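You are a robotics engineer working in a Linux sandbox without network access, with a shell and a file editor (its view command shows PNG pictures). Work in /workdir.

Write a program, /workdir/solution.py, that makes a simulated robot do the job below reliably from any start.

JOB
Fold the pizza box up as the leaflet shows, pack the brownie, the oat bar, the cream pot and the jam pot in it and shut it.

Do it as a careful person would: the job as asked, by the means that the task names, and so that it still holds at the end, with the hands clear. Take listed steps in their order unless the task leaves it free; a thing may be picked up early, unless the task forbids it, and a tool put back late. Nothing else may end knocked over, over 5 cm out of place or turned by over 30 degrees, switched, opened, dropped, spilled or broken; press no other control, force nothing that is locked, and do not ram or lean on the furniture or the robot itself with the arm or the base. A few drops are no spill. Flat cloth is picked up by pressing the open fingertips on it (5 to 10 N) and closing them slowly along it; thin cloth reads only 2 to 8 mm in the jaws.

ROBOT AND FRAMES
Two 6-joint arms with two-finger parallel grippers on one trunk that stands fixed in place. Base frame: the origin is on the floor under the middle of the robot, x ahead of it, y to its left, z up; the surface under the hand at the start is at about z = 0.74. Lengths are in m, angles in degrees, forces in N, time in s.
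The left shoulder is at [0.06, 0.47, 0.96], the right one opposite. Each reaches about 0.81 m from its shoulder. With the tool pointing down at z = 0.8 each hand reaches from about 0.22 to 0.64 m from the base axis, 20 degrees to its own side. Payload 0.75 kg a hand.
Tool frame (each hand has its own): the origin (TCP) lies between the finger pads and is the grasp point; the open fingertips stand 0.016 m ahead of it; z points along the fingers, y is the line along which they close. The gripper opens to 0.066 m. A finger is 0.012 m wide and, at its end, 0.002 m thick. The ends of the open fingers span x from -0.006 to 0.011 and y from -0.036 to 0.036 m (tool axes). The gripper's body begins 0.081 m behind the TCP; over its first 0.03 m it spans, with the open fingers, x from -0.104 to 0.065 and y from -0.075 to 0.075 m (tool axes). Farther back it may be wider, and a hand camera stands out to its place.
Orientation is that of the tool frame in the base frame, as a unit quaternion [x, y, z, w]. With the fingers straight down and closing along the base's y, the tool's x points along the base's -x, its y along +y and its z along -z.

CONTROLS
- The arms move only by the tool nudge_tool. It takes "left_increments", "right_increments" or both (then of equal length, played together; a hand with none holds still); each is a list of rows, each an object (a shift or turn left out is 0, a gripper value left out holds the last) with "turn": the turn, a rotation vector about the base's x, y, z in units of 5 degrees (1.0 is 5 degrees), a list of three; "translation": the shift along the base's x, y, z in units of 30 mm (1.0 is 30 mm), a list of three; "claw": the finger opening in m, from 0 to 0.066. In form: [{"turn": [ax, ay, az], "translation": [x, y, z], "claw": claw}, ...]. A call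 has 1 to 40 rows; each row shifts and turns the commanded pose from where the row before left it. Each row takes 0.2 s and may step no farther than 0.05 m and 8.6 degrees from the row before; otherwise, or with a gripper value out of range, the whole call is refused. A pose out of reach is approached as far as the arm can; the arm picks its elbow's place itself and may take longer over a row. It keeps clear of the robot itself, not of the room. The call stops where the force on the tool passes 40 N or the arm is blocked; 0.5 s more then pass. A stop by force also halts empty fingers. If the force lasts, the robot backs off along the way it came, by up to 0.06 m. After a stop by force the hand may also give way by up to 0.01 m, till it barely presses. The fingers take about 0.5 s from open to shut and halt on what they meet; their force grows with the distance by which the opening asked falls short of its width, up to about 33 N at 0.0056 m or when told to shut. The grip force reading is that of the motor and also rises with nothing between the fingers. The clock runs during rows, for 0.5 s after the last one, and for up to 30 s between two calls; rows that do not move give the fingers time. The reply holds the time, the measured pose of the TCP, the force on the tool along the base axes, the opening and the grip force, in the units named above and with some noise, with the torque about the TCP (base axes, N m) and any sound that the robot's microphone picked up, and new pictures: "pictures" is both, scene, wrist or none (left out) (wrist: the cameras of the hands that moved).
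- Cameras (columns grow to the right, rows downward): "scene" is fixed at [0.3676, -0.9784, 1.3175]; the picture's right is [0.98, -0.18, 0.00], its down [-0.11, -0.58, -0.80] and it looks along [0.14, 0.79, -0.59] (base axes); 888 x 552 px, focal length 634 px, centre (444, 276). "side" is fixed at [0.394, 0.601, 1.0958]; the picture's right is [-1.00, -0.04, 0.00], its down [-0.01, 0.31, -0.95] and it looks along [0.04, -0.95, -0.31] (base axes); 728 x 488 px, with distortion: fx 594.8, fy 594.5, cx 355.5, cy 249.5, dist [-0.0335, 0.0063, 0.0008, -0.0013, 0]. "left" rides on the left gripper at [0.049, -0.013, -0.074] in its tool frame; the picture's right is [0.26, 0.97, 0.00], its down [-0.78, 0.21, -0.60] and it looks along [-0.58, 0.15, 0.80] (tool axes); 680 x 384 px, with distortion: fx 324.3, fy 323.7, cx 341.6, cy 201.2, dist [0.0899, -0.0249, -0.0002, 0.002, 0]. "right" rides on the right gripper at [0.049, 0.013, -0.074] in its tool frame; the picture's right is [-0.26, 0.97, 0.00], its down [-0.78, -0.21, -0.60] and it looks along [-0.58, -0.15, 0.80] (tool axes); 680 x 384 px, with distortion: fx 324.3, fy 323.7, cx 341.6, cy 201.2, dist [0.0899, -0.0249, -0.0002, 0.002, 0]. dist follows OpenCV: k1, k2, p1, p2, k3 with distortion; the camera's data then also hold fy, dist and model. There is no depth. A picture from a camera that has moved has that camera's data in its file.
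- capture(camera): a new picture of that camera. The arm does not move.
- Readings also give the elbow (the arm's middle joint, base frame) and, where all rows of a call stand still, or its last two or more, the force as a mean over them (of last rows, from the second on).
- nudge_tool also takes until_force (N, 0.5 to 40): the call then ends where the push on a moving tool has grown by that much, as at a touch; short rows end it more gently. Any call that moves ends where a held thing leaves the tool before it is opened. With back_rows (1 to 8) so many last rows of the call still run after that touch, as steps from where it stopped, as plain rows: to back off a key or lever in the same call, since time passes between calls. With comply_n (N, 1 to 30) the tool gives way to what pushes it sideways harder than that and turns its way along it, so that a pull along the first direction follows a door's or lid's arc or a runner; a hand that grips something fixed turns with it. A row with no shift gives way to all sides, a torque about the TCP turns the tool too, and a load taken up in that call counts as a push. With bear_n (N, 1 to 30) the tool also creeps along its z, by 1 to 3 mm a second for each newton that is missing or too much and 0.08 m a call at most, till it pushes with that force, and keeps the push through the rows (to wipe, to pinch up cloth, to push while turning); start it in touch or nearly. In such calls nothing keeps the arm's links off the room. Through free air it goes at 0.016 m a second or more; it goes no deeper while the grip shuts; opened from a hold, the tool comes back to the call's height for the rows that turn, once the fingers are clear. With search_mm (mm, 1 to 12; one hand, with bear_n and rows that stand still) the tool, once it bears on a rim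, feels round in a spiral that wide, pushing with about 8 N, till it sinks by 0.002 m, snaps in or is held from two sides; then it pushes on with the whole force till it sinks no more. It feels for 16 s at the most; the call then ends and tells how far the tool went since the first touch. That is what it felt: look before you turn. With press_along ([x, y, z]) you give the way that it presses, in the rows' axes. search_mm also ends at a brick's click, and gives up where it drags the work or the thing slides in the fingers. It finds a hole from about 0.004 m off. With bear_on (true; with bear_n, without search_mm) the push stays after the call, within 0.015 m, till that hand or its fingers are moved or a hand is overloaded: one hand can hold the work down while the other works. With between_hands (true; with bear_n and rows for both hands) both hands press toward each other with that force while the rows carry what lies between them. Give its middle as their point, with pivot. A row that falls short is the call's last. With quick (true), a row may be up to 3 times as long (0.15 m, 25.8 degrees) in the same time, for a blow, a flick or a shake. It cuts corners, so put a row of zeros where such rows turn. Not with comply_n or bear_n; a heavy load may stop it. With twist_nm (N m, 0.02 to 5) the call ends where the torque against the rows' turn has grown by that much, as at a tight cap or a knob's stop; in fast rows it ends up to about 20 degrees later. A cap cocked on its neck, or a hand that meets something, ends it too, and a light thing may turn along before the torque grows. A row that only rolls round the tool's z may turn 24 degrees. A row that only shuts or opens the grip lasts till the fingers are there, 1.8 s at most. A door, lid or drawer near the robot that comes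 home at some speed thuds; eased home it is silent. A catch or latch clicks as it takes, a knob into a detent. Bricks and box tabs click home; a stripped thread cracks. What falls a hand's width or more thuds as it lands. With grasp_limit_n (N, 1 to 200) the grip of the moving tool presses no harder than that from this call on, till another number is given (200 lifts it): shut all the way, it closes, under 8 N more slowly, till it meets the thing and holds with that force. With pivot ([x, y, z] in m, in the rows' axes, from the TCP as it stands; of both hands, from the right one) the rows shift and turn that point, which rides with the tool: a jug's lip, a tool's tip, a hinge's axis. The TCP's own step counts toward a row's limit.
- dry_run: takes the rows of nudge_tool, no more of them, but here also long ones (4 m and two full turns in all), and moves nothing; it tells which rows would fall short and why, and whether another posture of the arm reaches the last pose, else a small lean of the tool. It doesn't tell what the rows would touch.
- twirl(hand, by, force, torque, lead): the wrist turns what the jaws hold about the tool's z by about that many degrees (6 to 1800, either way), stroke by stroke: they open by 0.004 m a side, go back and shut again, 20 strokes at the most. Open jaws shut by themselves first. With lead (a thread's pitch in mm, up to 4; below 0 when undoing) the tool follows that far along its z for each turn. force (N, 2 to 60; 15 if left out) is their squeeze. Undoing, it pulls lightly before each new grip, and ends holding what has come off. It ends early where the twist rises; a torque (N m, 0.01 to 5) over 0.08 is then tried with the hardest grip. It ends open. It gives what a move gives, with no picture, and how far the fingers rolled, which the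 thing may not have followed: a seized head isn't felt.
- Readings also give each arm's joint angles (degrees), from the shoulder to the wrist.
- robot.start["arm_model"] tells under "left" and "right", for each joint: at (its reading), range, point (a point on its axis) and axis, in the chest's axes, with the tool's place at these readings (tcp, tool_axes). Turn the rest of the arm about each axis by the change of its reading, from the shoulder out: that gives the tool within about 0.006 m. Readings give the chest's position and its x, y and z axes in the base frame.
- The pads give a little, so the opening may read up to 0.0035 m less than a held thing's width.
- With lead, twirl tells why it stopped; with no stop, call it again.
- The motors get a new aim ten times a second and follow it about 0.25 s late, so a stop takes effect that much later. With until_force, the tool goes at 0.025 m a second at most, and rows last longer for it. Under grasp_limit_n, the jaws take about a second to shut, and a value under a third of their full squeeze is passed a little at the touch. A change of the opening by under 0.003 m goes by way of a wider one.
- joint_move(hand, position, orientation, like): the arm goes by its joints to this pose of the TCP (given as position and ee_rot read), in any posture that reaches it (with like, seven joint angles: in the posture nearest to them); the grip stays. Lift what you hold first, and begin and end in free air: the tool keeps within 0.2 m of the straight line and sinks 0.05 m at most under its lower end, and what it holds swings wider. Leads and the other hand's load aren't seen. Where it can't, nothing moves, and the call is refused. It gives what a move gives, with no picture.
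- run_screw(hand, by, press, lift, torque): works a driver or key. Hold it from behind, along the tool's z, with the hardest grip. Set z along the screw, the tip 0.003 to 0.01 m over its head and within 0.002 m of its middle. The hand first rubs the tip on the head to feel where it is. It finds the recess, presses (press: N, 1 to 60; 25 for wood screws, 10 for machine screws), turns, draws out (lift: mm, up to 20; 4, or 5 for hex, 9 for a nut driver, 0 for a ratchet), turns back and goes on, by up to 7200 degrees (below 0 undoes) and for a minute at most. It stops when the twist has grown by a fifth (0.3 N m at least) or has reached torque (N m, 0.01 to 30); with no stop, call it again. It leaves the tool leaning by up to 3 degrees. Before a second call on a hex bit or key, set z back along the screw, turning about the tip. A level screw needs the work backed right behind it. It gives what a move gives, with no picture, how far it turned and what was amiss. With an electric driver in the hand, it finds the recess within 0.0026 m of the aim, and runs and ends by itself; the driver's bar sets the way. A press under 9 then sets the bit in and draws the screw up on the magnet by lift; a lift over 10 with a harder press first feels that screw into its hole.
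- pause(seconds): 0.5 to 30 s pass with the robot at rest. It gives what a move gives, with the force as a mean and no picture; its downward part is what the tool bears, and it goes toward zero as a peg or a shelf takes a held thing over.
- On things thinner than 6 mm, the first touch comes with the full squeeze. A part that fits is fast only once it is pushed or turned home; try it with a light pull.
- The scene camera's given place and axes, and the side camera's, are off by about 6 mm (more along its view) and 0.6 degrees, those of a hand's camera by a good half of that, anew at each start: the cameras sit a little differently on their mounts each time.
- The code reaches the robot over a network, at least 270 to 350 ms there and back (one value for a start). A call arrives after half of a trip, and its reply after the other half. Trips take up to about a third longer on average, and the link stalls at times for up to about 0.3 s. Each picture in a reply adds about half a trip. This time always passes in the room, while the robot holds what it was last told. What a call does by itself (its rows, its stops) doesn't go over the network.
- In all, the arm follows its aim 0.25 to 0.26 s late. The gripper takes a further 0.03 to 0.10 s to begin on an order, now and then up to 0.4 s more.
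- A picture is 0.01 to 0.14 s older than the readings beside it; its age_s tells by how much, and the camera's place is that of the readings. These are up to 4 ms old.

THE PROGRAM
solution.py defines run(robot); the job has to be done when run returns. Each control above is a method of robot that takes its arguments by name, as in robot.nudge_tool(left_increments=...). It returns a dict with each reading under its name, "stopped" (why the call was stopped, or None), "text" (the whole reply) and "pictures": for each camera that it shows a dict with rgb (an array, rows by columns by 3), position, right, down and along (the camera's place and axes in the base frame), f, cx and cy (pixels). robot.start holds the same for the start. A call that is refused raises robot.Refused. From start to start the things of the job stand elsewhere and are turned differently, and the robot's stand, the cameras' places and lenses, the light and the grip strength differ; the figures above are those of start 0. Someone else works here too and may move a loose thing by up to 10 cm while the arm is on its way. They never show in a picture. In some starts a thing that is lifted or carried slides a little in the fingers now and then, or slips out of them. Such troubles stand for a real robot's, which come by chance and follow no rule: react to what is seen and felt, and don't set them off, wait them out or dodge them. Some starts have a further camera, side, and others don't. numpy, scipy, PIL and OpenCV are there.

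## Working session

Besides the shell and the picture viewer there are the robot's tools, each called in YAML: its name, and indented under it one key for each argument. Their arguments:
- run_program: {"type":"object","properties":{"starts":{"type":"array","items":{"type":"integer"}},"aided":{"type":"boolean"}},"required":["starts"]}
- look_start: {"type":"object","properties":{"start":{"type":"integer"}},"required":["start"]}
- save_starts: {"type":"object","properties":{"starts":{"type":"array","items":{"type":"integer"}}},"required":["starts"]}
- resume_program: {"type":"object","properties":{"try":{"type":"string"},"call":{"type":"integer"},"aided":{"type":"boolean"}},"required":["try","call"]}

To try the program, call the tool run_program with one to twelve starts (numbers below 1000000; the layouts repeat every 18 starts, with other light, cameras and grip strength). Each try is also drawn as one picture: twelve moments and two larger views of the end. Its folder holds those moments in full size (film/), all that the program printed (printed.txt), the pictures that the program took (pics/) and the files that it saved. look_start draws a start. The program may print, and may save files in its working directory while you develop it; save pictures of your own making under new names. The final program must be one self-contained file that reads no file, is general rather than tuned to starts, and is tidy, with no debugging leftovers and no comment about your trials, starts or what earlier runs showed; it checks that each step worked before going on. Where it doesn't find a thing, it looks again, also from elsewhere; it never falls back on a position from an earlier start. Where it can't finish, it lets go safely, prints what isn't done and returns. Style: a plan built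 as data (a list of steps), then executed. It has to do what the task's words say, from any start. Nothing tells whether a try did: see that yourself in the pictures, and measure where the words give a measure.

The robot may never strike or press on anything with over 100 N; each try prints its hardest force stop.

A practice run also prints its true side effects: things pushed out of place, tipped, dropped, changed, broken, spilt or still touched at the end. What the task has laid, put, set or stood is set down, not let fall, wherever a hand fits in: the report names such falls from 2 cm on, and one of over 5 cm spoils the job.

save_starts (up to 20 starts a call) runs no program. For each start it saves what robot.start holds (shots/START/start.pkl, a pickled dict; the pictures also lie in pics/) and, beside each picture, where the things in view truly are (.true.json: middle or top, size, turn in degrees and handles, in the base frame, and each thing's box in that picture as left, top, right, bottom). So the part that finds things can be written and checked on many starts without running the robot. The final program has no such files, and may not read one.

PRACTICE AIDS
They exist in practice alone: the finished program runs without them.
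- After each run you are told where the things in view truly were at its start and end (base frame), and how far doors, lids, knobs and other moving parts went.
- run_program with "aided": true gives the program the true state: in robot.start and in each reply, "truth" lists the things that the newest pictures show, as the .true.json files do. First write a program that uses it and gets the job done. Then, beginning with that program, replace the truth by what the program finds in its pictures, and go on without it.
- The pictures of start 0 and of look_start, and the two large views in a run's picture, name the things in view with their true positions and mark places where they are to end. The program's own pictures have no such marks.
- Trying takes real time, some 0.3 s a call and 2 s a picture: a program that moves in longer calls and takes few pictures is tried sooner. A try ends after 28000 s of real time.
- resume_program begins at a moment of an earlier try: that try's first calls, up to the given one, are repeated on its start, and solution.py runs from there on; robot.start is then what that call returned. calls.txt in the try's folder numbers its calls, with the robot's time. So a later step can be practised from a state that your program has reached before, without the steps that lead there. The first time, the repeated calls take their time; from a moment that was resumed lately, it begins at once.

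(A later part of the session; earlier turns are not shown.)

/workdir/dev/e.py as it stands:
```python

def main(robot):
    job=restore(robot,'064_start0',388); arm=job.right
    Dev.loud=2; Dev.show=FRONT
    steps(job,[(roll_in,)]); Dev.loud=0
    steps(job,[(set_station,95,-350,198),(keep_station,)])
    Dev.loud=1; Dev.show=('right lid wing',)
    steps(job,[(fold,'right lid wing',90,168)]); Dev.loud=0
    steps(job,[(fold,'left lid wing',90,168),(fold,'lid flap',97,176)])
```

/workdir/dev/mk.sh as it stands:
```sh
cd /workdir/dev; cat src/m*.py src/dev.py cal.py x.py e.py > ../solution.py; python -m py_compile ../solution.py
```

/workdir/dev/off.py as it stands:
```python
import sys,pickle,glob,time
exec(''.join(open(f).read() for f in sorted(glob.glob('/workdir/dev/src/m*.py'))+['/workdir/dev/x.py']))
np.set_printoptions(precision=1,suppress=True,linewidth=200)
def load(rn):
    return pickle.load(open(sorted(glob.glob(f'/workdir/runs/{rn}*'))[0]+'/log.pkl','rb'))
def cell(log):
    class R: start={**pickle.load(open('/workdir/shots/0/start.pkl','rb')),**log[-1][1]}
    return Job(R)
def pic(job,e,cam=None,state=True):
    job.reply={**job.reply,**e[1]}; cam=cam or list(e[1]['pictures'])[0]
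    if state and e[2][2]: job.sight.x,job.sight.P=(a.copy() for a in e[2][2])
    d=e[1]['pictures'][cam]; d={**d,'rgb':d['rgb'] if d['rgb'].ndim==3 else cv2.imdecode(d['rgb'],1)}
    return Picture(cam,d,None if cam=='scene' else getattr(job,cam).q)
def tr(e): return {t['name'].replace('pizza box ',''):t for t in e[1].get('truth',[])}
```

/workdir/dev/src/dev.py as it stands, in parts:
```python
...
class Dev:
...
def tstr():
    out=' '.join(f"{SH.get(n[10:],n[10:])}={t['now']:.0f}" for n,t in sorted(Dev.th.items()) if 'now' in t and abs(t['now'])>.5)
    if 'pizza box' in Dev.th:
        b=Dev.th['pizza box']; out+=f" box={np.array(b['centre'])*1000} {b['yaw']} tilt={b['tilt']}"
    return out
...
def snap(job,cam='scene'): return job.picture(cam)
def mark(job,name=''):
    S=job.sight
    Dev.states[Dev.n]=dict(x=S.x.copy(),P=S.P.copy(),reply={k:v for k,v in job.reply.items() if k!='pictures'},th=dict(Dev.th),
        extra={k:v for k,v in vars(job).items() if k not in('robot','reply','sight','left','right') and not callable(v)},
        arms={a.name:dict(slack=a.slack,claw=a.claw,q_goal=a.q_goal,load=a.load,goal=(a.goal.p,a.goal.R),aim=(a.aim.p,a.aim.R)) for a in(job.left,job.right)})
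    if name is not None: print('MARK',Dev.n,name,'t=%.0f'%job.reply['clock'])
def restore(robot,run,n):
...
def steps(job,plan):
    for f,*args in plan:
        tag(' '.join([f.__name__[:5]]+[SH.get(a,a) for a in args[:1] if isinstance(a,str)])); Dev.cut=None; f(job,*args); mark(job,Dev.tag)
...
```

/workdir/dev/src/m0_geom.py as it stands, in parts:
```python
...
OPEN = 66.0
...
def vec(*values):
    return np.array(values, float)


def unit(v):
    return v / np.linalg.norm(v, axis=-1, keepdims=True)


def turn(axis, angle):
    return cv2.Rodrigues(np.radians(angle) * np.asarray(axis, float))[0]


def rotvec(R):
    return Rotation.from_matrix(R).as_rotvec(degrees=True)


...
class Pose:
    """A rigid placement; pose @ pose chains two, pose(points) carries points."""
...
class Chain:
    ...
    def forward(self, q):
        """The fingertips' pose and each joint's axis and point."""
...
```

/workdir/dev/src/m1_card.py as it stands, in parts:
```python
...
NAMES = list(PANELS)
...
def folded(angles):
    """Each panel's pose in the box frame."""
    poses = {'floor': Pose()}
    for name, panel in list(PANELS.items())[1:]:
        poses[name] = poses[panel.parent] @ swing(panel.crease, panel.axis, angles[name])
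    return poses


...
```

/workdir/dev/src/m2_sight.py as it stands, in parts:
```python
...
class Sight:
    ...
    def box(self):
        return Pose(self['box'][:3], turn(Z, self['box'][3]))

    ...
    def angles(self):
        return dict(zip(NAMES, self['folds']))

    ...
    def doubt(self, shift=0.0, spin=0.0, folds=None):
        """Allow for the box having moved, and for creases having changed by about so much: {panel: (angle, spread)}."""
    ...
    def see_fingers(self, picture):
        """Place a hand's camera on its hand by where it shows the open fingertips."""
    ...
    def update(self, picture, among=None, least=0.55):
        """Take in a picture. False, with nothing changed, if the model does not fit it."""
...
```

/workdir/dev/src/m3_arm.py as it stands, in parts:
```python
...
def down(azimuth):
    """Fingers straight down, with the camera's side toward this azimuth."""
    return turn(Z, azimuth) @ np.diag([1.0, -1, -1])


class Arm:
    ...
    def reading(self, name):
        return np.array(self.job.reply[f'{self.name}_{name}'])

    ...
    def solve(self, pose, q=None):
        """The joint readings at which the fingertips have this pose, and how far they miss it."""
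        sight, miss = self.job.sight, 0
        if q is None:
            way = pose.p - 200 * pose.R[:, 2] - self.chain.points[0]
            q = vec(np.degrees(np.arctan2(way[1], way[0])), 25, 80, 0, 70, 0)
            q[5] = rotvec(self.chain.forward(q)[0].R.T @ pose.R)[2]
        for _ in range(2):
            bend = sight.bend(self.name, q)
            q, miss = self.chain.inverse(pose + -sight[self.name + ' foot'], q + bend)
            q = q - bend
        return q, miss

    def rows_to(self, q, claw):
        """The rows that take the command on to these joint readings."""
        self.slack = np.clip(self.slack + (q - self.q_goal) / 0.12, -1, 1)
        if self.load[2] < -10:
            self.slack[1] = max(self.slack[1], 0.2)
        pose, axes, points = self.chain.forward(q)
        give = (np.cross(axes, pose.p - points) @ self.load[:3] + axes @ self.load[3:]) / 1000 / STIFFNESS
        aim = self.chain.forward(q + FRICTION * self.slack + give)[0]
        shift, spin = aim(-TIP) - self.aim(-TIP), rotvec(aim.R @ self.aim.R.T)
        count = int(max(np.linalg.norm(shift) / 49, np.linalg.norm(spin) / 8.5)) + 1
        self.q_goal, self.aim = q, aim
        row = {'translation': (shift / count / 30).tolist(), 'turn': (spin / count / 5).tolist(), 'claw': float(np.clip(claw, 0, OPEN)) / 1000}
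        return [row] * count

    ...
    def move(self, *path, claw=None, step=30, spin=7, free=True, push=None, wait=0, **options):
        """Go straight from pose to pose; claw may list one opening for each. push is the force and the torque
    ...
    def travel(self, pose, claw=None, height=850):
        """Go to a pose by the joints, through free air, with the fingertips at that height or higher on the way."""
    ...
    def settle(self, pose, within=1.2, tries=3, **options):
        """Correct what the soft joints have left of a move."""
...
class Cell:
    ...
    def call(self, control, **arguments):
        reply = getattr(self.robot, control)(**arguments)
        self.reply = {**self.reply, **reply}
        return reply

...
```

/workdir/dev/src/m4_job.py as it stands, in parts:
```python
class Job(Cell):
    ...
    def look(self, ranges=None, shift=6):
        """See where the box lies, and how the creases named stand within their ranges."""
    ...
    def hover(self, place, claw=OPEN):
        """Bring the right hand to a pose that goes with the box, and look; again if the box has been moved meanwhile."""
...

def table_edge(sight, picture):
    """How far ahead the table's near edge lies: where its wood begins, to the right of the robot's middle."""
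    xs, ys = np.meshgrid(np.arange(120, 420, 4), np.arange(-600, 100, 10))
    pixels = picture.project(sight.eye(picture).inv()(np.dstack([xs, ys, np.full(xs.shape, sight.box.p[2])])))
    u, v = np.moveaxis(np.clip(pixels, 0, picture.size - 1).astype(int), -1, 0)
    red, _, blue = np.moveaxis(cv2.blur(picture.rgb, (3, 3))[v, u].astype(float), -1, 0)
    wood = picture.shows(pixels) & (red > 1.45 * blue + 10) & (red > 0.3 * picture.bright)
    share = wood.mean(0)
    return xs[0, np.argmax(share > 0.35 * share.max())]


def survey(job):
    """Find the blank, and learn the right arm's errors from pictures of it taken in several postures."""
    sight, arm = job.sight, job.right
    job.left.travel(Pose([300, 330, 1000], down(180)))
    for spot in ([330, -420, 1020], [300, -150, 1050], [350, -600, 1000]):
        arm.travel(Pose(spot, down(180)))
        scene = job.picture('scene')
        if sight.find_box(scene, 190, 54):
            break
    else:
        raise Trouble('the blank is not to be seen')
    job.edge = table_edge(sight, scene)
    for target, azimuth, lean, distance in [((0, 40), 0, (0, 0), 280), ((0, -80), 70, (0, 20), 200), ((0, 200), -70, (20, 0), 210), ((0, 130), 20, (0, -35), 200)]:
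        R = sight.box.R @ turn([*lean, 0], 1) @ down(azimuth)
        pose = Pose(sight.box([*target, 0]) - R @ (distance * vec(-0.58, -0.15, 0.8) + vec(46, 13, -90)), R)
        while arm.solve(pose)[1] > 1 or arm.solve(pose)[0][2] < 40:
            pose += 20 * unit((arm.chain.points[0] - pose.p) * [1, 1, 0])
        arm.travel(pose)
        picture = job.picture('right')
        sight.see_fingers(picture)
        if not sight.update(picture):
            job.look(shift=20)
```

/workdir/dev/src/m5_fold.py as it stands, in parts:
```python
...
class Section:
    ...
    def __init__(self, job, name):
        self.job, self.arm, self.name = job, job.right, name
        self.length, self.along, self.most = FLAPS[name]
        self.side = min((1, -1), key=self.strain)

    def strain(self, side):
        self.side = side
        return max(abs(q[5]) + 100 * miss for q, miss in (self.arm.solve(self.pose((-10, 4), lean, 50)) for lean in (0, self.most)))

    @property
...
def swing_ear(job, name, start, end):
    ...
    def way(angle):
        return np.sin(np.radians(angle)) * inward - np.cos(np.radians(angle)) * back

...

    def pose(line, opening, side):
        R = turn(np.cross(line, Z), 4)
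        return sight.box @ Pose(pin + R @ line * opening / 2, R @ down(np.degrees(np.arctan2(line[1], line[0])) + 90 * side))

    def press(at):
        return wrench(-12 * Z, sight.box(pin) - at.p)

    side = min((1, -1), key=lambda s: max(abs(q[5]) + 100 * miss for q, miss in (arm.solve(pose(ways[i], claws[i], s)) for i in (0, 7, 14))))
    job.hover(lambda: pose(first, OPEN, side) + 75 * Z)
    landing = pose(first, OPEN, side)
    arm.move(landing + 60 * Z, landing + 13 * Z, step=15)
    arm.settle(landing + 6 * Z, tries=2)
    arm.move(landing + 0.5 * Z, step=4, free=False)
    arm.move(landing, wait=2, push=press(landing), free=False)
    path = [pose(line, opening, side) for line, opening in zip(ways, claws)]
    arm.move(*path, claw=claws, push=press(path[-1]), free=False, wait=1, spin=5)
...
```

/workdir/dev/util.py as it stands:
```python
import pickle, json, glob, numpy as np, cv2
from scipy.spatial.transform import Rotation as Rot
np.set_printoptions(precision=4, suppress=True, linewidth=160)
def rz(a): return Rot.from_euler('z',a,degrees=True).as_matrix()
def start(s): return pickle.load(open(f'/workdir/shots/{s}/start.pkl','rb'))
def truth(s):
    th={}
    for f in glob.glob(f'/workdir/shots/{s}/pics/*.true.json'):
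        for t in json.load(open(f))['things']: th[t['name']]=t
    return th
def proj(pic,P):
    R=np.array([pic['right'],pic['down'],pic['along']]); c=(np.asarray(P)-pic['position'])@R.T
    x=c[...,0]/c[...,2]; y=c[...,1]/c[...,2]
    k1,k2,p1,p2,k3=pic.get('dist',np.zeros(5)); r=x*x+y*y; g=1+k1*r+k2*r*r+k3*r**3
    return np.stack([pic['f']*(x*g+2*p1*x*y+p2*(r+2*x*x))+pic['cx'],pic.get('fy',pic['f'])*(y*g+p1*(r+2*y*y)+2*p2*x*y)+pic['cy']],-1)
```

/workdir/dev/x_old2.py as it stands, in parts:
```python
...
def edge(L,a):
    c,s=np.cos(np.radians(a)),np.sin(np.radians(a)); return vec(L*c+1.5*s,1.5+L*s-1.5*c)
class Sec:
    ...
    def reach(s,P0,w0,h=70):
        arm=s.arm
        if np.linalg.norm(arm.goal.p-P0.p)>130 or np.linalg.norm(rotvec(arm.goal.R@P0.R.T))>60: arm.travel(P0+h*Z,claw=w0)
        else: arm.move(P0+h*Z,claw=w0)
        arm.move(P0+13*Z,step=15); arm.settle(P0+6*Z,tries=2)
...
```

View /workdir/dev/a.png

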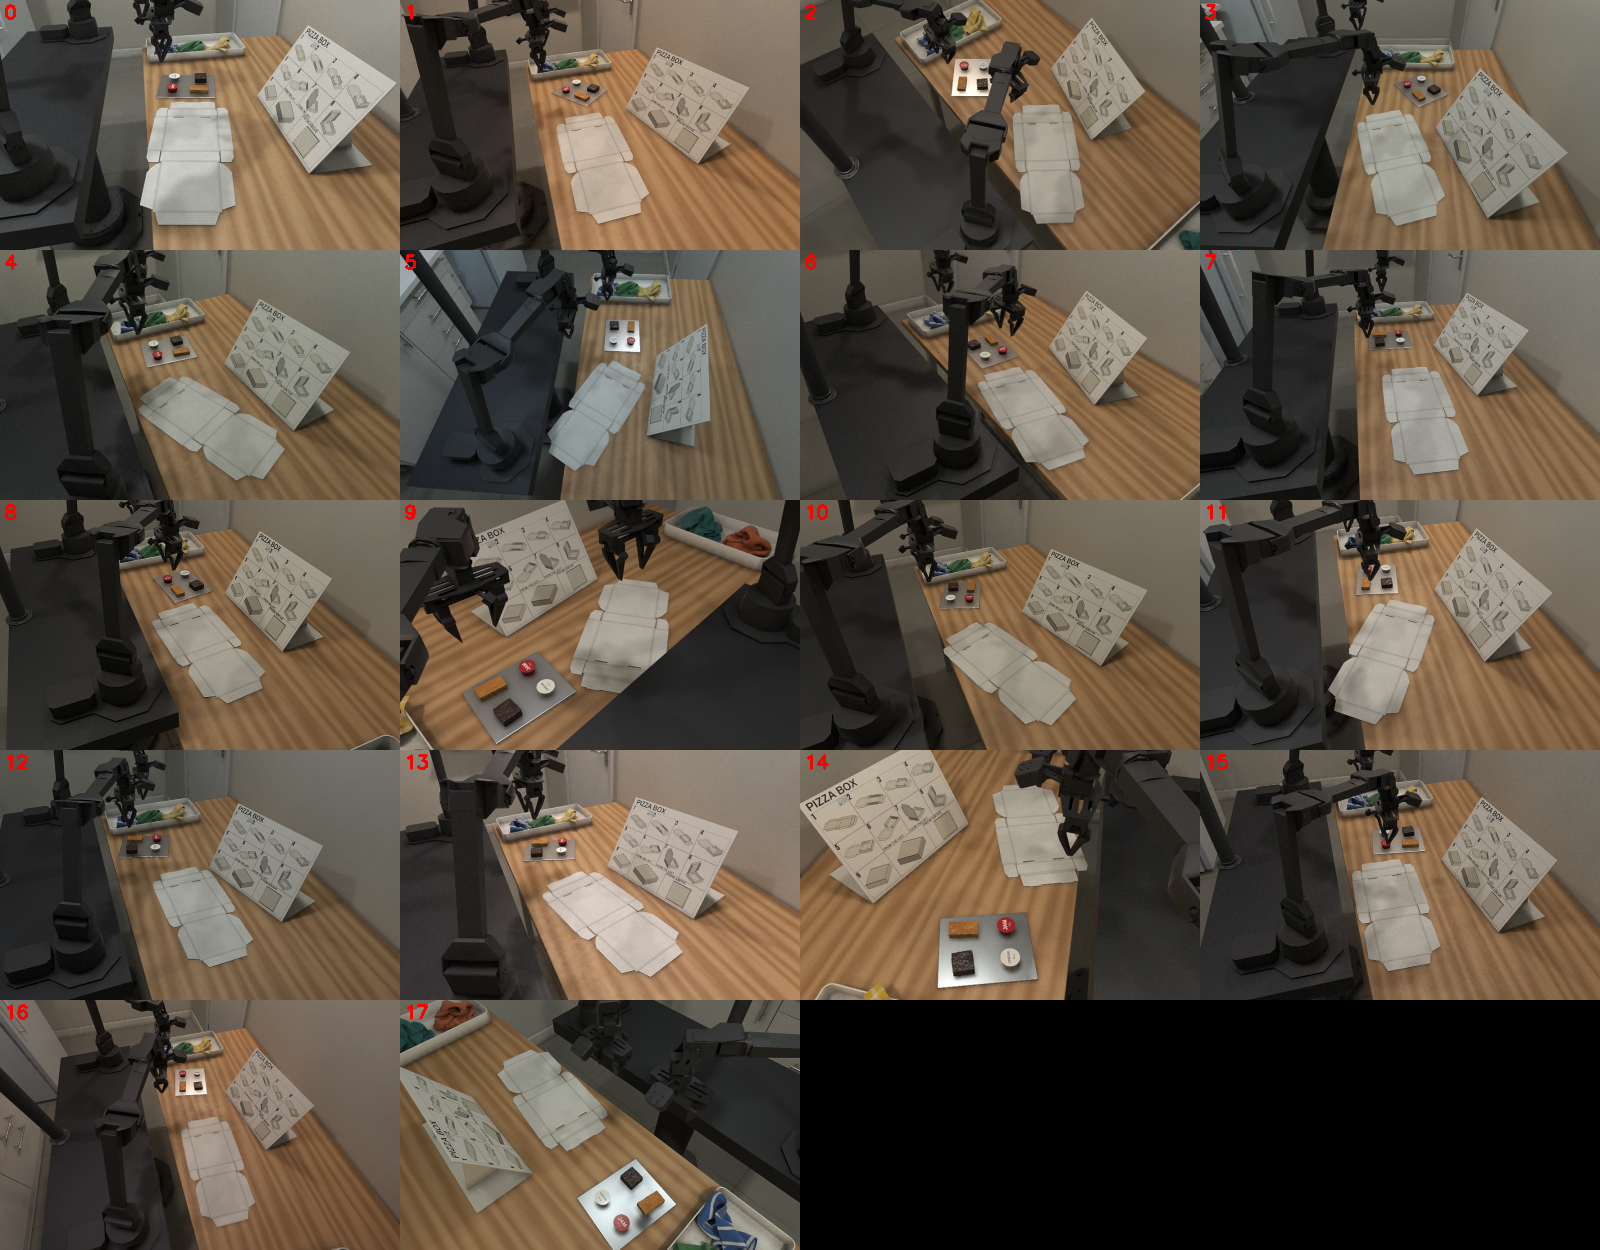

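```bash
cd /workdir/dev; python - <<'E'
s=open('src/m3_arm.py').read()
s=s.replace('''    def rows_to(self, q, claw):''','''    def reaches(self, pose):
        """Whether the pose is in easy reach."""
        q, miss = self.solve(pose)
        return miss < 1 and q[2] > 36

    def easier(self, path):
        """Which of two ways round, 1 or -1, the wrist takes a path with less strain."""
        return min((1, -1), key=lambda side: max(abs(q[5]) + 100 * miss for q, miss in map(self.solve, path(side))))

    def facing(self, target, R, distance):
        """A pose in reach from which the hand's camera has a point in view."""
        s = 1 if self.name == 'right' else -1
        pose = Pose(target - R @ (distance * vec(-0.58, -0.15 * s, 0.8) + vec(46, 13 * s, -90)), R)
        for _ in range(15):
            if not self.reaches(pose):
                pose += 20 * unit((self.chain.points[0] - pose.p) * [1, 1, 0])
        return pose

    def rows_to(self, q, claw):''')
open('src/m3_arm.py','w').write(s)
s=open('src/m4_job.py').read()
i=s.index("    for target, azimuth, lean, distance in")
s=s[:i]+'''    calibrate(job, job.right)


def calibrate(job, arm):
    """Learn an arm's errors from pictures of the blank taken in several postures."""
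    sight = job.sight
    for target, azimuth, lean, distance in VIEWS[arm.name]:
        arm.travel(arm.facing(sight.box([*target, 0]), sight.box.R @ turn([*lean, 0], 1) @ down(azimuth), distance))
        picture = job.picture(arm.name)
        sight.see_fingers(picture)
        if not sight.update(picture):
            job.look(shift=20)
'''
s=s.replace('''def table_edge''','''VIEWS = {'right': [((0, 40), 0, (0, 0), 280), ((0, -80), 70, (0, 20), 200), ((0, 200), -70, (20, 0), 210), ((0, 130), 20, (0, -35), 200)],
         'left': [((0, -60), -70, (0, 0), 360), ((0, -100), -120, (20, 0), 280), ((0, -100), -10, (25, 0), 260), ((0, -80), -60, (20, 15), 290)]}


def table_edge''')
open('src/m4_job.py','w').write(s)
s=open('src/m5_fold.py').read()
s=s.replace('''        self.side = min((1, -1), key=self.strain)

    def strain(self, side):
        self.side = side
        return max(abs(q[5]) + 100 * miss for q, miss in (self.arm.solve(self.pose((-10, 4), lean, 50)) for lean in (0, self.most)))
''','''        self.side = self.arm.easier(self.trial)

    def trial(self, side):
        self.side = side
        return [self.pose((-10, 4), lean, 50) for lean in (0, self.most)]
''')
s=s.replace("side = min((1, -1), key=lambda s: max(abs(q[5]) + 100 * miss for q, miss in (arm.solve(pose(ways[i], claws[i], s)) for i in (0, 7, 14))))","side = arm.easier(lambda s: [pose(ways[i], claws[i], s) for i in (0, 7, 14)])")
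open('src/m5_fold.py','w').write(s)
open('src/m6_lid.py','w').write('''

def lid_pose(rise):
    """The lid's pose in the box frame, with its plane so far up from lying open: first the back wall turns, then the lid on it."""
    return folded({**dict.fromkeys(NAMES, 0), 'back wall': min(rise, 90), 'lid': max(0, rise - 90)})['lid']


def hold_front(job):
    """Take the front wall in the left hand, to keep the box down and in its place."""
    sight, arm = job.sight, job.left

    def grip(lean, back=0):
        R = turn(Y, lean)
        return sight.box @ Pose(vec(45, -88, 18) + back * R[:, 2], R @ down(0))

    lean = next((lean for lean in range(0, 40, 5) if arm.reaches(grip(lean))), 40)
    arm.travel(grip(lean, 80), claw=OPEN)
    sight.update(job.picture('left'))
    arm.move(grip(lean, 45), grip(lean), claw=40, step=12)
    arm.settle(grip(lean))
    arm.move(arm.goal, claw=0, wait=5, free=False, grasp_limit_n=20)


def let_go(job):
    arm = job.left
    arm.move(arm.goal, claw=36, wait=3, free=False, grasp_limit_n=200)
    out = arm.goal + -45 * arm.goal.R[:, 2] + 5 * Z
    arm.move(out, out + job.sight.box.R @ vec(0, -90, 30), step=15)
    arm.travel(Pose([300, 330, 1000], down(180)), claw=OPEN)


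def lift_lid(job):
    """Lift the lid by its left wing, far enough for it to stay clear of the table."""
    sight, arm = job.sight, job.right

    def grip(rise):
        return sight.box @ Pose(lid_pose(rise)(vec(-80, 255, 20)), turn(X, min(0.4 * rise, 25)) @ down(-90))

    job.hover(lambda: grip(0) + 80 * Z)
    arm.move(grip(0) + 35 * Z, grip(0), claw=30, step=12)
    arm.settle(grip(0))
    arm.move(arm.goal, claw=0, wait=5, free=False, grasp_limit_n=10)
    arm.move(*map(grip, range(3, 73, 3)), free=False, wait=10)
    snap(job); print(tstr())
    arm.move(*map(grip, range(69, 29, -3)), free=False, wait=2)
    arm.move(arm.goal, claw=30, wait=3, free=False, grasp_limit_n=200)
    arm.move(arm.goal + 60 * Z, arm.goal + 100 * Z, claw=[30, OPEN])
    job.look({'back wall': (0, 50)}, 3)


def behind_lid(job, rise, out=0):
    """The pose with the fingertips on the lid's outside, near its far edge."""
    R = turn(X, np.interp(rise, [90, 160], [-45, 0]))
    return job.sight.box @ Pose(lid_pose(rise)(vec(0, 283 + out, -1)) + 4 * R[:, 1] * np.interp(rise, [140, 180], [1, 0]), R @ down(-90))


def get_behind(job):
    arm = job.right
    start = max(8, job.sight.angles['back wall'] + job.sight.angles['lid'] - 16)
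    arm.travel(behind_lid(job, start, 65), claw=44, height=1020)
    arm.move(behind_lid(job, start), step=15)
    return start


def push_lid(job, start, end, **options):
    return job.right.move(*(behind_lid(job, rise) for rise in np.linspace(start, end, int(abs(end - start) / 3) + 2)[1:]), **options)


def raise_lid(job):
    arm = job.right
    start = get_behind(job)
    push_lid(job, start, 118, wait=10)
    snap(job); print(tstr())
    push_lid(job, 118, 50)
    arm.move(behind_lid(job, 50, 70))
    job.sight.doubt(folds={'lid': (8, 4), 'right back ear': (76, 3), 'left back ear': (76, 3)})
    job.look({'back wall': (30, 80)}, 3)
''')
open('e.py','w').write('''
def main(robot):
    job=restore(robot,'068_start0',543); arm=job.right
    job.station=vec(405,-170,168)
    steps(job,[(keep_station,)])
    arm.travel(Pose([330,-480,1020],down(180)))
    calibrate(job,job.left); print(job.sight['left joints'],job.sight['left foot'],job.sight['left'])
    Dev.loud=2
    steps(job,[(hold_front,),(lift_lid,),(raise_lid,)])
    Dev.loud=0
    s=get_behind(job); push_lid(job,s,122,wait=2); snap(job); print(tstr()); mark(job,'122')
    let_go(job); snap(job); print(tstr())
    for a,b in((122,135),(135,150),(150,165),(165,173),(173,181)):
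        push_lid(job,a,b,wait=2); snap(job); print(b,tstr(),arm.reading('wrist_force'))
    mark(job,'closed')
    job.call('pause',seconds=5)
    arm.move(arm.goal+100*Z,step=8); snap(job); snap(job,'right'); print(tstr())
    job.call('pause',seconds=10); snap(job); mark(job,'end')
''')
E
sh mk.sh
```

```text
(no output)
```

resume_program:
  try: "068_start0"
  call: 543
  aided: true

```text
start 0: the program ran to its end; ended at 1084 s after 13 calls; force stops 1, the hardest at 42 N; side effects: none; picture: runs/069_start0/film.png
truly, at the start (base frame, m): pizza box middle [0.462, -0.25, 0.741], turned 169.0 degrees; brownie middle [0.557, 0.09, 0.757], turned -98.0 degrees; pizza box inside top [0.462, -0.252, 0.743], turned 169.0 degrees; oat bar middle [0.535, 0.0, 0.755], turned -15.0 degrees; cream pot middle [0.449, 0.113, 0.755], turned -102.0 degrees; jam pot middle [0.431, 0.025, 0.755], turned -102.0 degrees; pizza box right side middle [0.356, -0.23, 0.741], turned to 0.0 degrees (shut 90.0, open 0.0); pizza box right front ear middle [0.378, -0.116, 0.741], turned to -0.0 degrees (shut 90.0, open 0.0); pizza box front wall middle [0.484, -0.139, 0.741], turned to -0.0 degrees (shut 90.0, open 0.0); pizza box wall top middle [0.488, -0.114, 0.741], turned to 0.0 degrees (shut 90.0, open 0.0); pizza box right back ear middle [0.335, -0.34, 0.741], turned to 0.0 degrees (shut 90.0, open 0.0); pizza box back wall middle [0.441, -0.361, 0.741], turned to -0.0 degrees (shut 90.0, open 0.0); pizza box inner wall middle [0.493, -0.09, 0.741], turned to 0.0 degrees (shut 90.0, open 0.0); snack tray middle [0.494, 0.057, 0.742], turned -102.0 degrees; pizza box left side middle [0.569, -0.27, 0.741], turned to 0.0 degrees (shut 90.0,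 open 0.0); pizza box left front ear middle [0.59, -0.157, 0.741], turned to -0.0 degrees (shut 90.0, open 0.0)
truly, at the end (base frame, m): pizza box middle [0.41, -0.173, 0.742], turned 168.0 degrees; brownie middle [0.557, 0.09, 0.757], turned -98.0 degrees; pizza box inside top [0.41, -0.175, 0.743], turned 168.0 degrees; oat bar middle [0.535, 0.0, 0.755], turned -15.0 degrees; cream pot middle [0.449, 0.113, 0.755], turned -102.0 degrees; jam pot middle [0.431, 0.025, 0.755], turned -102.0 degrees; pizza box lid flap middle [0.346, -0.47, 0.758], turned to 103.1 degrees (shut 90.0, open 0.0); blue tea towel middle [0.45, 0.394, 0.767], its own corners [[0.509, 0.474, 0.75], [0.459, 0.427, 0.745], [0.368, 0.312, 0.746], [0.485, 0.405, 0.773]], 19% lying open; pizza box right lid wing middle [0.285, -0.375, 0.758], turned to 98.9 degrees (shut 90.0, open 0.0); pizza box left lid wing middle [0.439, -0.409, 0.758], turned to 102.7 degrees (shut 90.0, open 0.0); pizza box lid middle [0.363, -0.389, 0.741], turned to 0.2 degrees (shut 90.0, open 0.0); pizza box right back ear middle [0.328, -0.252, 0.763], turned to 74.1 degrees (shut 90.0, open 0.0); pizza box back wall middle [0.386, -0.284, 0.742], turned to -0.2 degrees (shut 90.0, open 0.0); pizza box left back ear middle [0.452, -0.277, 0.763], turned to 78.0 degrees (shut 90.0, open 0.0); green napkin middle [0.585, 0.416, 0.76], its own corners [[0.601, 0.476, 0.745], [0.628, 0.393, 0.745], [0.565, 0.309, 0.751], [0.487, 0.45, 0.768]], 31% lying open; laundry tray middle [0.585, 0.42, 0.762], turned -90.0 degrees
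truly, parts that move: pizza box right side turns from 90 (shut) to 0 (open) degrees: 0 at the start, 0 to 90.1 on the way, 90 at the end; pizza box right front ear turns from 90 (shut) to 0 (open) degrees: -0 at the start, -0 to 90.1 on the way, 89.6 at the end; pizza box front wall turns from 90 (shut) to 0 (open) degrees: -0 at the start, -0 to 90.6 on the way, 89.4 at the end; pizza box wall top turns from 90 (shut) to 0 (open) degrees: 0 at the start, 0 to 98.5 on the way, 80.5 at the end; pizza box right back ear turns from 90 (shut) to 0 (open) degrees: 0 at the start, 0 to 74.7 on the way, 74.1 at the end; pizza box back wall turns from 90 (shut) to 0 (open) degrees: -0 at the start, -0.5 to 0.3 on the way, -0.2 at the end; pizza box inner wall turns from 90 (shut) to 0 (open) degrees: 0 at the start, 0 to 108.3 on the way, 98.4 at the end; pizza box left side turns from 90 (shut) to 0 (open) degrees: 0 at the start, 0 to 90.5 on the way, 89.5 at the end
  see 546 keep_  LF=108/103 box=[ 423. -344.  196.] e=[0.2 0.4] t=1059
  see 555 keep_  LF=108/103 RS=89/90 box=[ 410. -173.  168.] e=[0.3 0.3] t=1078
MARK 555 keep_ t=1078
TROUBLE 556 keep_ the left hand cannot reach [188. 287. 938.]
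END FW=89 IW=98 LBE=78 LFE=90 LW=103 LS=90 LF=103 RBE=74 RFE=90 RW=99 RS=90 WT=80 box=[ 410. -173.  742.] 168.0 tilt=0
```

```bash
cd /workdir/dev; python - <<'E'
s=open('src/m3_arm.py').read()
s=s.replace('''            q = vec(np.degrees(np.arctan2(way[1], way[0])), 25, 80, 0, 70, 0)
            q[5] = rotvec(self.chain.forward(q)[0].R.T @ pose.R)[2]
''','''            mirror = np.sign(self.chain.axes[0, 2])
            q = vec(mirror * np.degrees(np.arctan2(way[1], way[0])), 25, 80, 0, 70, 0)
            q[5] = mirror * rotvec(self.chain.forward(q)[0].R.T @ pose.R)[2]
''')
open('src/m3_arm.py','w').write(s)
E
cat > t9.py <<'E'
from off import *
log=load('069'); job=cell(log); e=[e for e in log[:-1] if e[1].get('pictures')][-1]; pic(job,e)
for a in (job.left,job.right): print(a.chain.axes.round(2).tolist(),a.chain.tool.R[:,2],a.chain.zero)
for cx,cy,yaw in[(430,-195,165),(430,-195,180),(430,-210,170),(400,-180,170),(350,-150,170)]:
    B=Pose([cx,cy,740],turn(Z,yaw)); out=[]
    for tau in(0,10,20,30,40):
        q,m=job.left.solve(B@Pose([45,-88,18],turn(Y,tau)@down(0))); out.append(f'{tau}:q3={q[2]:.0f},m={m:.0f}')
    print(cx,cy,yaw,out,q)
S=job.sight; arm=job.left
for target, azimuth, lean, distance in VIEWS['left']:
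    p=arm.facing(S.box([*target, 0]), S.box.R @ turn([*lean, 0], 1) @ down(azimuth), distance); print(p.p,arm.solve(p))
arm=job.right
for rise in (0,30,50,72):
    p=S.box @ Pose(lid_pose(rise)(vec(-80, 255, 20)), turn(X, min(0.4 * rise, 25)) @ down(-90)); print(rise,p.p,arm.solve(p))
for rise,out in((8,65),(8,0),(40,0),(90,0),(118,0),(150,0),(180,0)):
    p=behind_lid(job,rise,out); print(rise,p.p,arm.solve(p))
E
python t9.py
```

```text
[[0.0, 0.0, -1.0], [0.82, 0.57, 0.0], [0.82, 0.57, 0.0], [-0.57, 0.81, -0.14], [0.82, 0.57, 0.0], [0.01, -0.01, 1.0]] [-0.  0. -1.] [55.2 33.2 48.4 -0.1 99.1 55. ]
[[0.0, 0.0, 1.0], [-0.61, 0.79, 0.0], [-0.61, 0.79, 0.0], [0.79, 0.61, -0.1], [-0.61, 0.79, -0.0], [-0.01, -0.01, -1.0]] [-0. -0. -1.] [37.8 12.6 83.4 -0.  84.7 37.6]
430 -195 165 ['0:q3=2,m=118', '10:q3=2,m=91', '20:q3=2,m=152', '30:q3=33,m=0', '40:q3=47,m=0'] [ 67.8  63.7  46.9 -41.8  50.1  75.1]
430 -195 180 ['0:q3=2,m=114', '10:q3=2,m=97', '20:q3=3,m=37', '30:q3=2,m=161', '40:q3=19,m=46'] [ 71.9  69.2  18.9 -39.5  72.9  80.5]
430 -210 170 ['0:q3=2,m=125', '10:q3=2,m=111', '20:q3=3,m=60', '30:q3=2,m=159', '40:q3=29,m=40'] [ 69.8  69.2  29.2 -39.2  61.4  74.1]
400 -180 170 ['0:q3=2,m=79', '10:q3=2,m=138', '20:q3=34,m=0', '30:q3=47,m=0', '40:q3=55,m=0'] [ 71.6  59.6  55.4 -45.4  52.5  86.5]
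350 -150 170 ['0:q3=39,m=0', '10:q3=52,m=0', '20:q3=62,m=0', '30:q3=69,m=0', '40:q3=73,m=0'] [ 75.8  51.1  73.5 -51.   48.9  98.7]
[354.2  44.2 938.2] (array([ 55.5,  34.3,  58.4,  -0. ,  86.6, -26.5]), np.float64(0.0003605784235297502))
[490.2  71.7 826.7] (array([  36.5,   47.6,   58. ,   19.8,   66.4, -102.4]), np.float64(0.0016060052299245516))
[329.4  -7.6 850.3] (array([53.2, 33.1, 82. , 24.5, 49.9, 17.5]), np.float64(0.00018990468604546834))
[334.5  58.9 816.1] (array([ 54.4,  24.1, 105.9,  10.6,  25.4, -26.3]), np.float64(0.0006772746711837696))
0 [ 430.2 -436.1  760.2] (array([  5.2,  25.5, 114.7,  -1.6,  40.4, 107.6]), np.float64(0.0004647486684016895))
30 [ 436.7 -405.6  839.5] (array([ 15.8,  19.7, 105.1, -13.8,  61.9, 124.7]), np.float64(0.0004559639897776921))
50 [ 445.3 -365.1  878.9] (array([ 24. ,  22.6,  93.3, -18.2,  77.2, 132.2]), np.float64(0.0002470362342426774))
72 [ 457.4 -308.3  902.9] (array([ 31.3,  29.9,  77.6, -19.5,  90.6, 136.7]), np.float64(0.0002355764607753509))
8 [ 332.5 -511.1  772.1] (array([-38.6,  28.2, 128.7,  46.4,  59.1,  24.6]), np.float64(0.0011668975330413397))
8 [ 345.9 -448.1  763.1] (array([-26.8,  28.3, 133.4,  58.5,  53. ,  22.8]), np.float64(0.0013965732890600516))
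40 [ 354.6 -407.3  860.1] (array([-18.4,   7.9, 134.9,  53.4,  60. ,  44.8]), np.float64(0.0027897015085404974))
90 [ 384.9 -264.7  930.4] (array([ 11. ,   0.3, 126.1,  56.6,  51.1,  75.2]), np.float64(0.0033794833929266014))
118 [ 399.2 -197.3  915.3] (array([ 29.3,   8.5, 109.6,  26.5,  47.7, 114.8]), np.float64(0.0013483123112734388))
150 [ 411.7 -138.4  861.2] (array([ 41.9,  27.6,  86.7,   2.8,  61.2, 142.3]), np.float64(7.105722192626337e-06))
180 [ 416.7 -114.9  787.9] (array([ 45.2,  40.9,  77.9,  -1.6,  61.6, 147.6]), np.float64(0.0003144560207299342))
```

```bash
cd /workdir/dev; sed -i "s/restore(robot,'068_start0',543)/restore(robot,'069_start0',555)/; /steps(job,\[(keep_station,)\])/d" e.py; sh mk.sh
```

```text
(no output)
```

resume_program:
  try: "069_start0"
  call: 555
  aided: true

```text
start 0: the program ran to its end; ended at 1167 s after 41 calls; force stops 0; side effects: snack box front is still touched; snack box inner is still touched; picture: runs/070_start0/film.png
truly, at the start (base frame, m): pizza box middle [0.462, -0.25, 0.741], turned 169.0 degrees; brownie middle [0.557, 0.09, 0.757], turned -98.0 degrees; pizza box inside top [0.462, -0.252, 0.743], turned 169.0 degrees; oat bar middle [0.535, 0.0, 0.755], turned -15.0 degrees; cream pot middle [0.449, 0.113, 0.755], turned -102.0 degrees; jam pot middle [0.431, 0.025, 0.755], turned -102.0 degrees; pizza box right side middle [0.356, -0.23, 0.741], turned to 0.0 degrees (shut 90.0, open 0.0); pizza box right front ear middle [0.378, -0.116, 0.741], turned to -0.0 degrees (shut 90.0, open 0.0); pizza box front wall middle [0.484, -0.139, 0.741], turned to -0.0 degrees (shut 90.0, open 0.0); pizza box wall top middle [0.488, -0.114, 0.741], turned to 0.0 degrees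 (shut 90.0, open 0.0); pizza box right back ear middle [0.335, -0.34, 0.741], turned to 0.0 degrees (shut 90.0, open 0.0); pizza box back wall middle [0.441, -0.361, 0.741], turned to -0.0 degrees (shut 90.0, open 0.0); pizza box inner wall middle [0.493, -0.09, 0.741], turned to 0.0 degrees (shut 90.0, open 0.0); snack tray middle [0.494, 0.057, 0.742], turned -102.0 degrees; pizza box left side middle [0.569, -0.27, 0.741], turned to 0.0 degrees (shut 90.0, open 0.0); pizza box left front ear middle [0.59, -0.157, 0.741], turned to -0.0 degrees (shut 90.0, open 0.0)
truly, at the end (base frame, m): pizza box middle [0.41, -0.172, 0.743], turned 167.0 degrees; brownie middle [0.557, 0.09, 0.757], turned -98.0 degrees; pizza box inside top [0.41, -0.174, 0.745], turned 167.0 degrees; oat bar middle [0.535, 0.0, 0.755], turned -15.0 degrees; cream pot middle [0.449, 0.113, 0.755], turned -102.0 degrees; jam pot middle [0.431, 0.025, 0.755], turned -102.0 degrees; pizza box right front ear middle [0.371, -0.073, 0.765], turned to 89.5 degrees (shut 90.0, open 0.0); pizza box inner wall middle [0.428, -0.089, 0.767], turned to 99.0 degrees (shut 90.0, open 0.0); pizza box front wall middle [0.43, -0.083, 0.766], turned to 89.5 degrees (shut 90.0, open 0.0); pizza box wall top middle [0.429, -0.086, 0.788], turned to 81.5 degrees (shut 90.0, open 0.0); pizza box right side middle [0.325, -0.153, 0.764], turned to 88.7 degrees (shut 90.0, open 0.0); pizza box left side middle [0.494, -0.191, 0.766], turned to 89.4 degrees (shut 90.0, open 0.0); pizza box lid flap middle [0.346, -0.449, 0.823], turned to 102.5 degrees (shut 90.0, open 0.0); snack tray middle [0.494, 0.057, 0.742], turned -102.0 degrees; pizza box right back ear middle [0.327, -0.25, 0.763], turned to 75.1 degrees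 (shut 90.0, open 0.0); pizza box right lid wing middle [0.285, -0.36, 0.791], turned to 98.8 degrees (shut 90.0, open 0.0)
truly, parts that move: pizza box right side turns from 90 (shut) to 0 (open) degrees: 0 at the start, 0 to 90 on the way, 88.7 at the end; pizza box right front ear turns from 90 (shut) to 0 (open) degrees: -0 at the start, -0 to 90 on the way, 89.5 at the end; pizza box front wall turns from 90 (shut) to 0 (open) degrees: -0 at the start, -0 to 90.6 on the way, 89.5 at the end; pizza box wall top turns from 90 (shut) to 0 (open) degrees: 0 at the start, 0 to 81.6 on the way, 81.5 at the end; pizza box right back ear turns from 90 (shut) to 0 (open) degrees: 0 at the start, 0 to 75.1 on the way, 75.1 at the end; pizza box back wall turns from 90 (shut) to 0 (open) degrees: -0 at the start, -0.3 to 1.3 on the way, 1.3 at the end; pizza box inner wall turns from 90 (shut) to 0 (open) degrees: 0 at the start, 0 to 99.1 on the way, 99 at the end; pizza box left side turns from 90 (shut) to 0 (open) degrees: 0 at the start, 0 to 89.5 on the way, 89.4 at the end
  see 562   LF=108/103 box=[ 409. -177.  168.] e=[-0.7 -3.5] t=1091
  see 568   LF=108/103 box=[ 409. -177.  168.] e=[-0.9 -3.6] t=1102
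[-0.3 -0.9 -0.3  3.4 -0.4 -0.3] [-0.1  1.8  0.7] [-0.6  4.4 -3.4  0.1 -0.1 -0.1]
574 hold_ l p=[ 45.6 -89.4  15.8] d=[ 1.4 -0.9 -1.5] dr=[-0.3 -0.2  0.1] F=[-7. 11.  1.] w=8.5 g=23   FW=90 IW=99 LBE=78 LFE=90 LW=103 LS=90 LF=103 RBE=74 RFE=90 RW=99 RS=90 WT=82 box=[ 410. -172.  742.] 168.0 tilt=0
MARK 574 hold_ t=1117
  see 577 lift_  LF=107/103 box=[ 409. -177.  168.] e=[-0.6 -4.9] t=1121
582 lift_ r p=[-78.  257.3  18.8] d=[-0.4  1.   0.5] dr=[-0.   0.2 -0. ] F=[-5. -1.  0.] w=2.2 g=9   FW=90 IW=99 LBE=78 LFE=90 LW=91 LS=89 LF=103 RBE=74 RFE=90 RW=99 RS=90 WT=82 box=[ 409. -172.  742.] 167.0 tilt=0
583 lift_ r p=[-88.4 128.6 162.9] d=[-8.4  4.2  0.2] dr=[1.  0.8 0.2] F=[ 5.  8. -1.] w=2.6 g=9   FW=91 IW=99 LBE=78 LFE=90 LW=90 LS=89 lid=54 LF=103 RBE=74 RFE=90 RW=99 RS=89 WT=82 box=[ 416. -170.  752.] 169.0 tilt=6
FW=91 IW=99 LBE=78 LFE=90 LW=90 LS=89 lid=54 LF=103 RBE=74 RFE=90 RW=99 RS=89 WT=82 box=[ 416. -170.  752.] 169.0 tilt=6
585 lift_ r p=[-81.6 221.9  98.7] d=[-1.6 -1.9 -0.6] dr=[0.2 0.2 0.3] F=[-6. -5. -2.] w=2.2 g=9   FW=90 IW=99 LBE=78 LFE=90 LW=89 LS=89 lid=27 LF=102 RBE=74 RFE=90 RW=99 RS=89 WT=82 box=[ 411. -172.  745.] 168.0 tilt=1
586 lift_ r p=[-81.5 222.   98.7] d=[-1.5 -1.8 -0.6] dr=[0.2 0.2 0.3] F=[-1. -0.  0.] w=30.3 g=0   FW=90 IW=99 LBE=78 LFE=90 LW=89 LS=89 lid=22 LF=102 RBE=74 RFE=90 RW=99 RS=89 WT=82 box=[ 410. -172.  743.] 167.0 tilt=1
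TROUBLE 596 lift_ the box cannot be made out
END BW=1 FW=90 IW=99 LBE=78 LFE=90 LW=89 LS=89 lid=22 LF=102 RBE=75 RFE=90 RW=99 RS=89 WT=82 box=[ 410. -172.  743.] 167.0 tilt=1
```

```bash
cd /workdir/dev; python v.py 70 3 530 558-571:l 584:s 588:s 589:r
```

```text
(no output)
```

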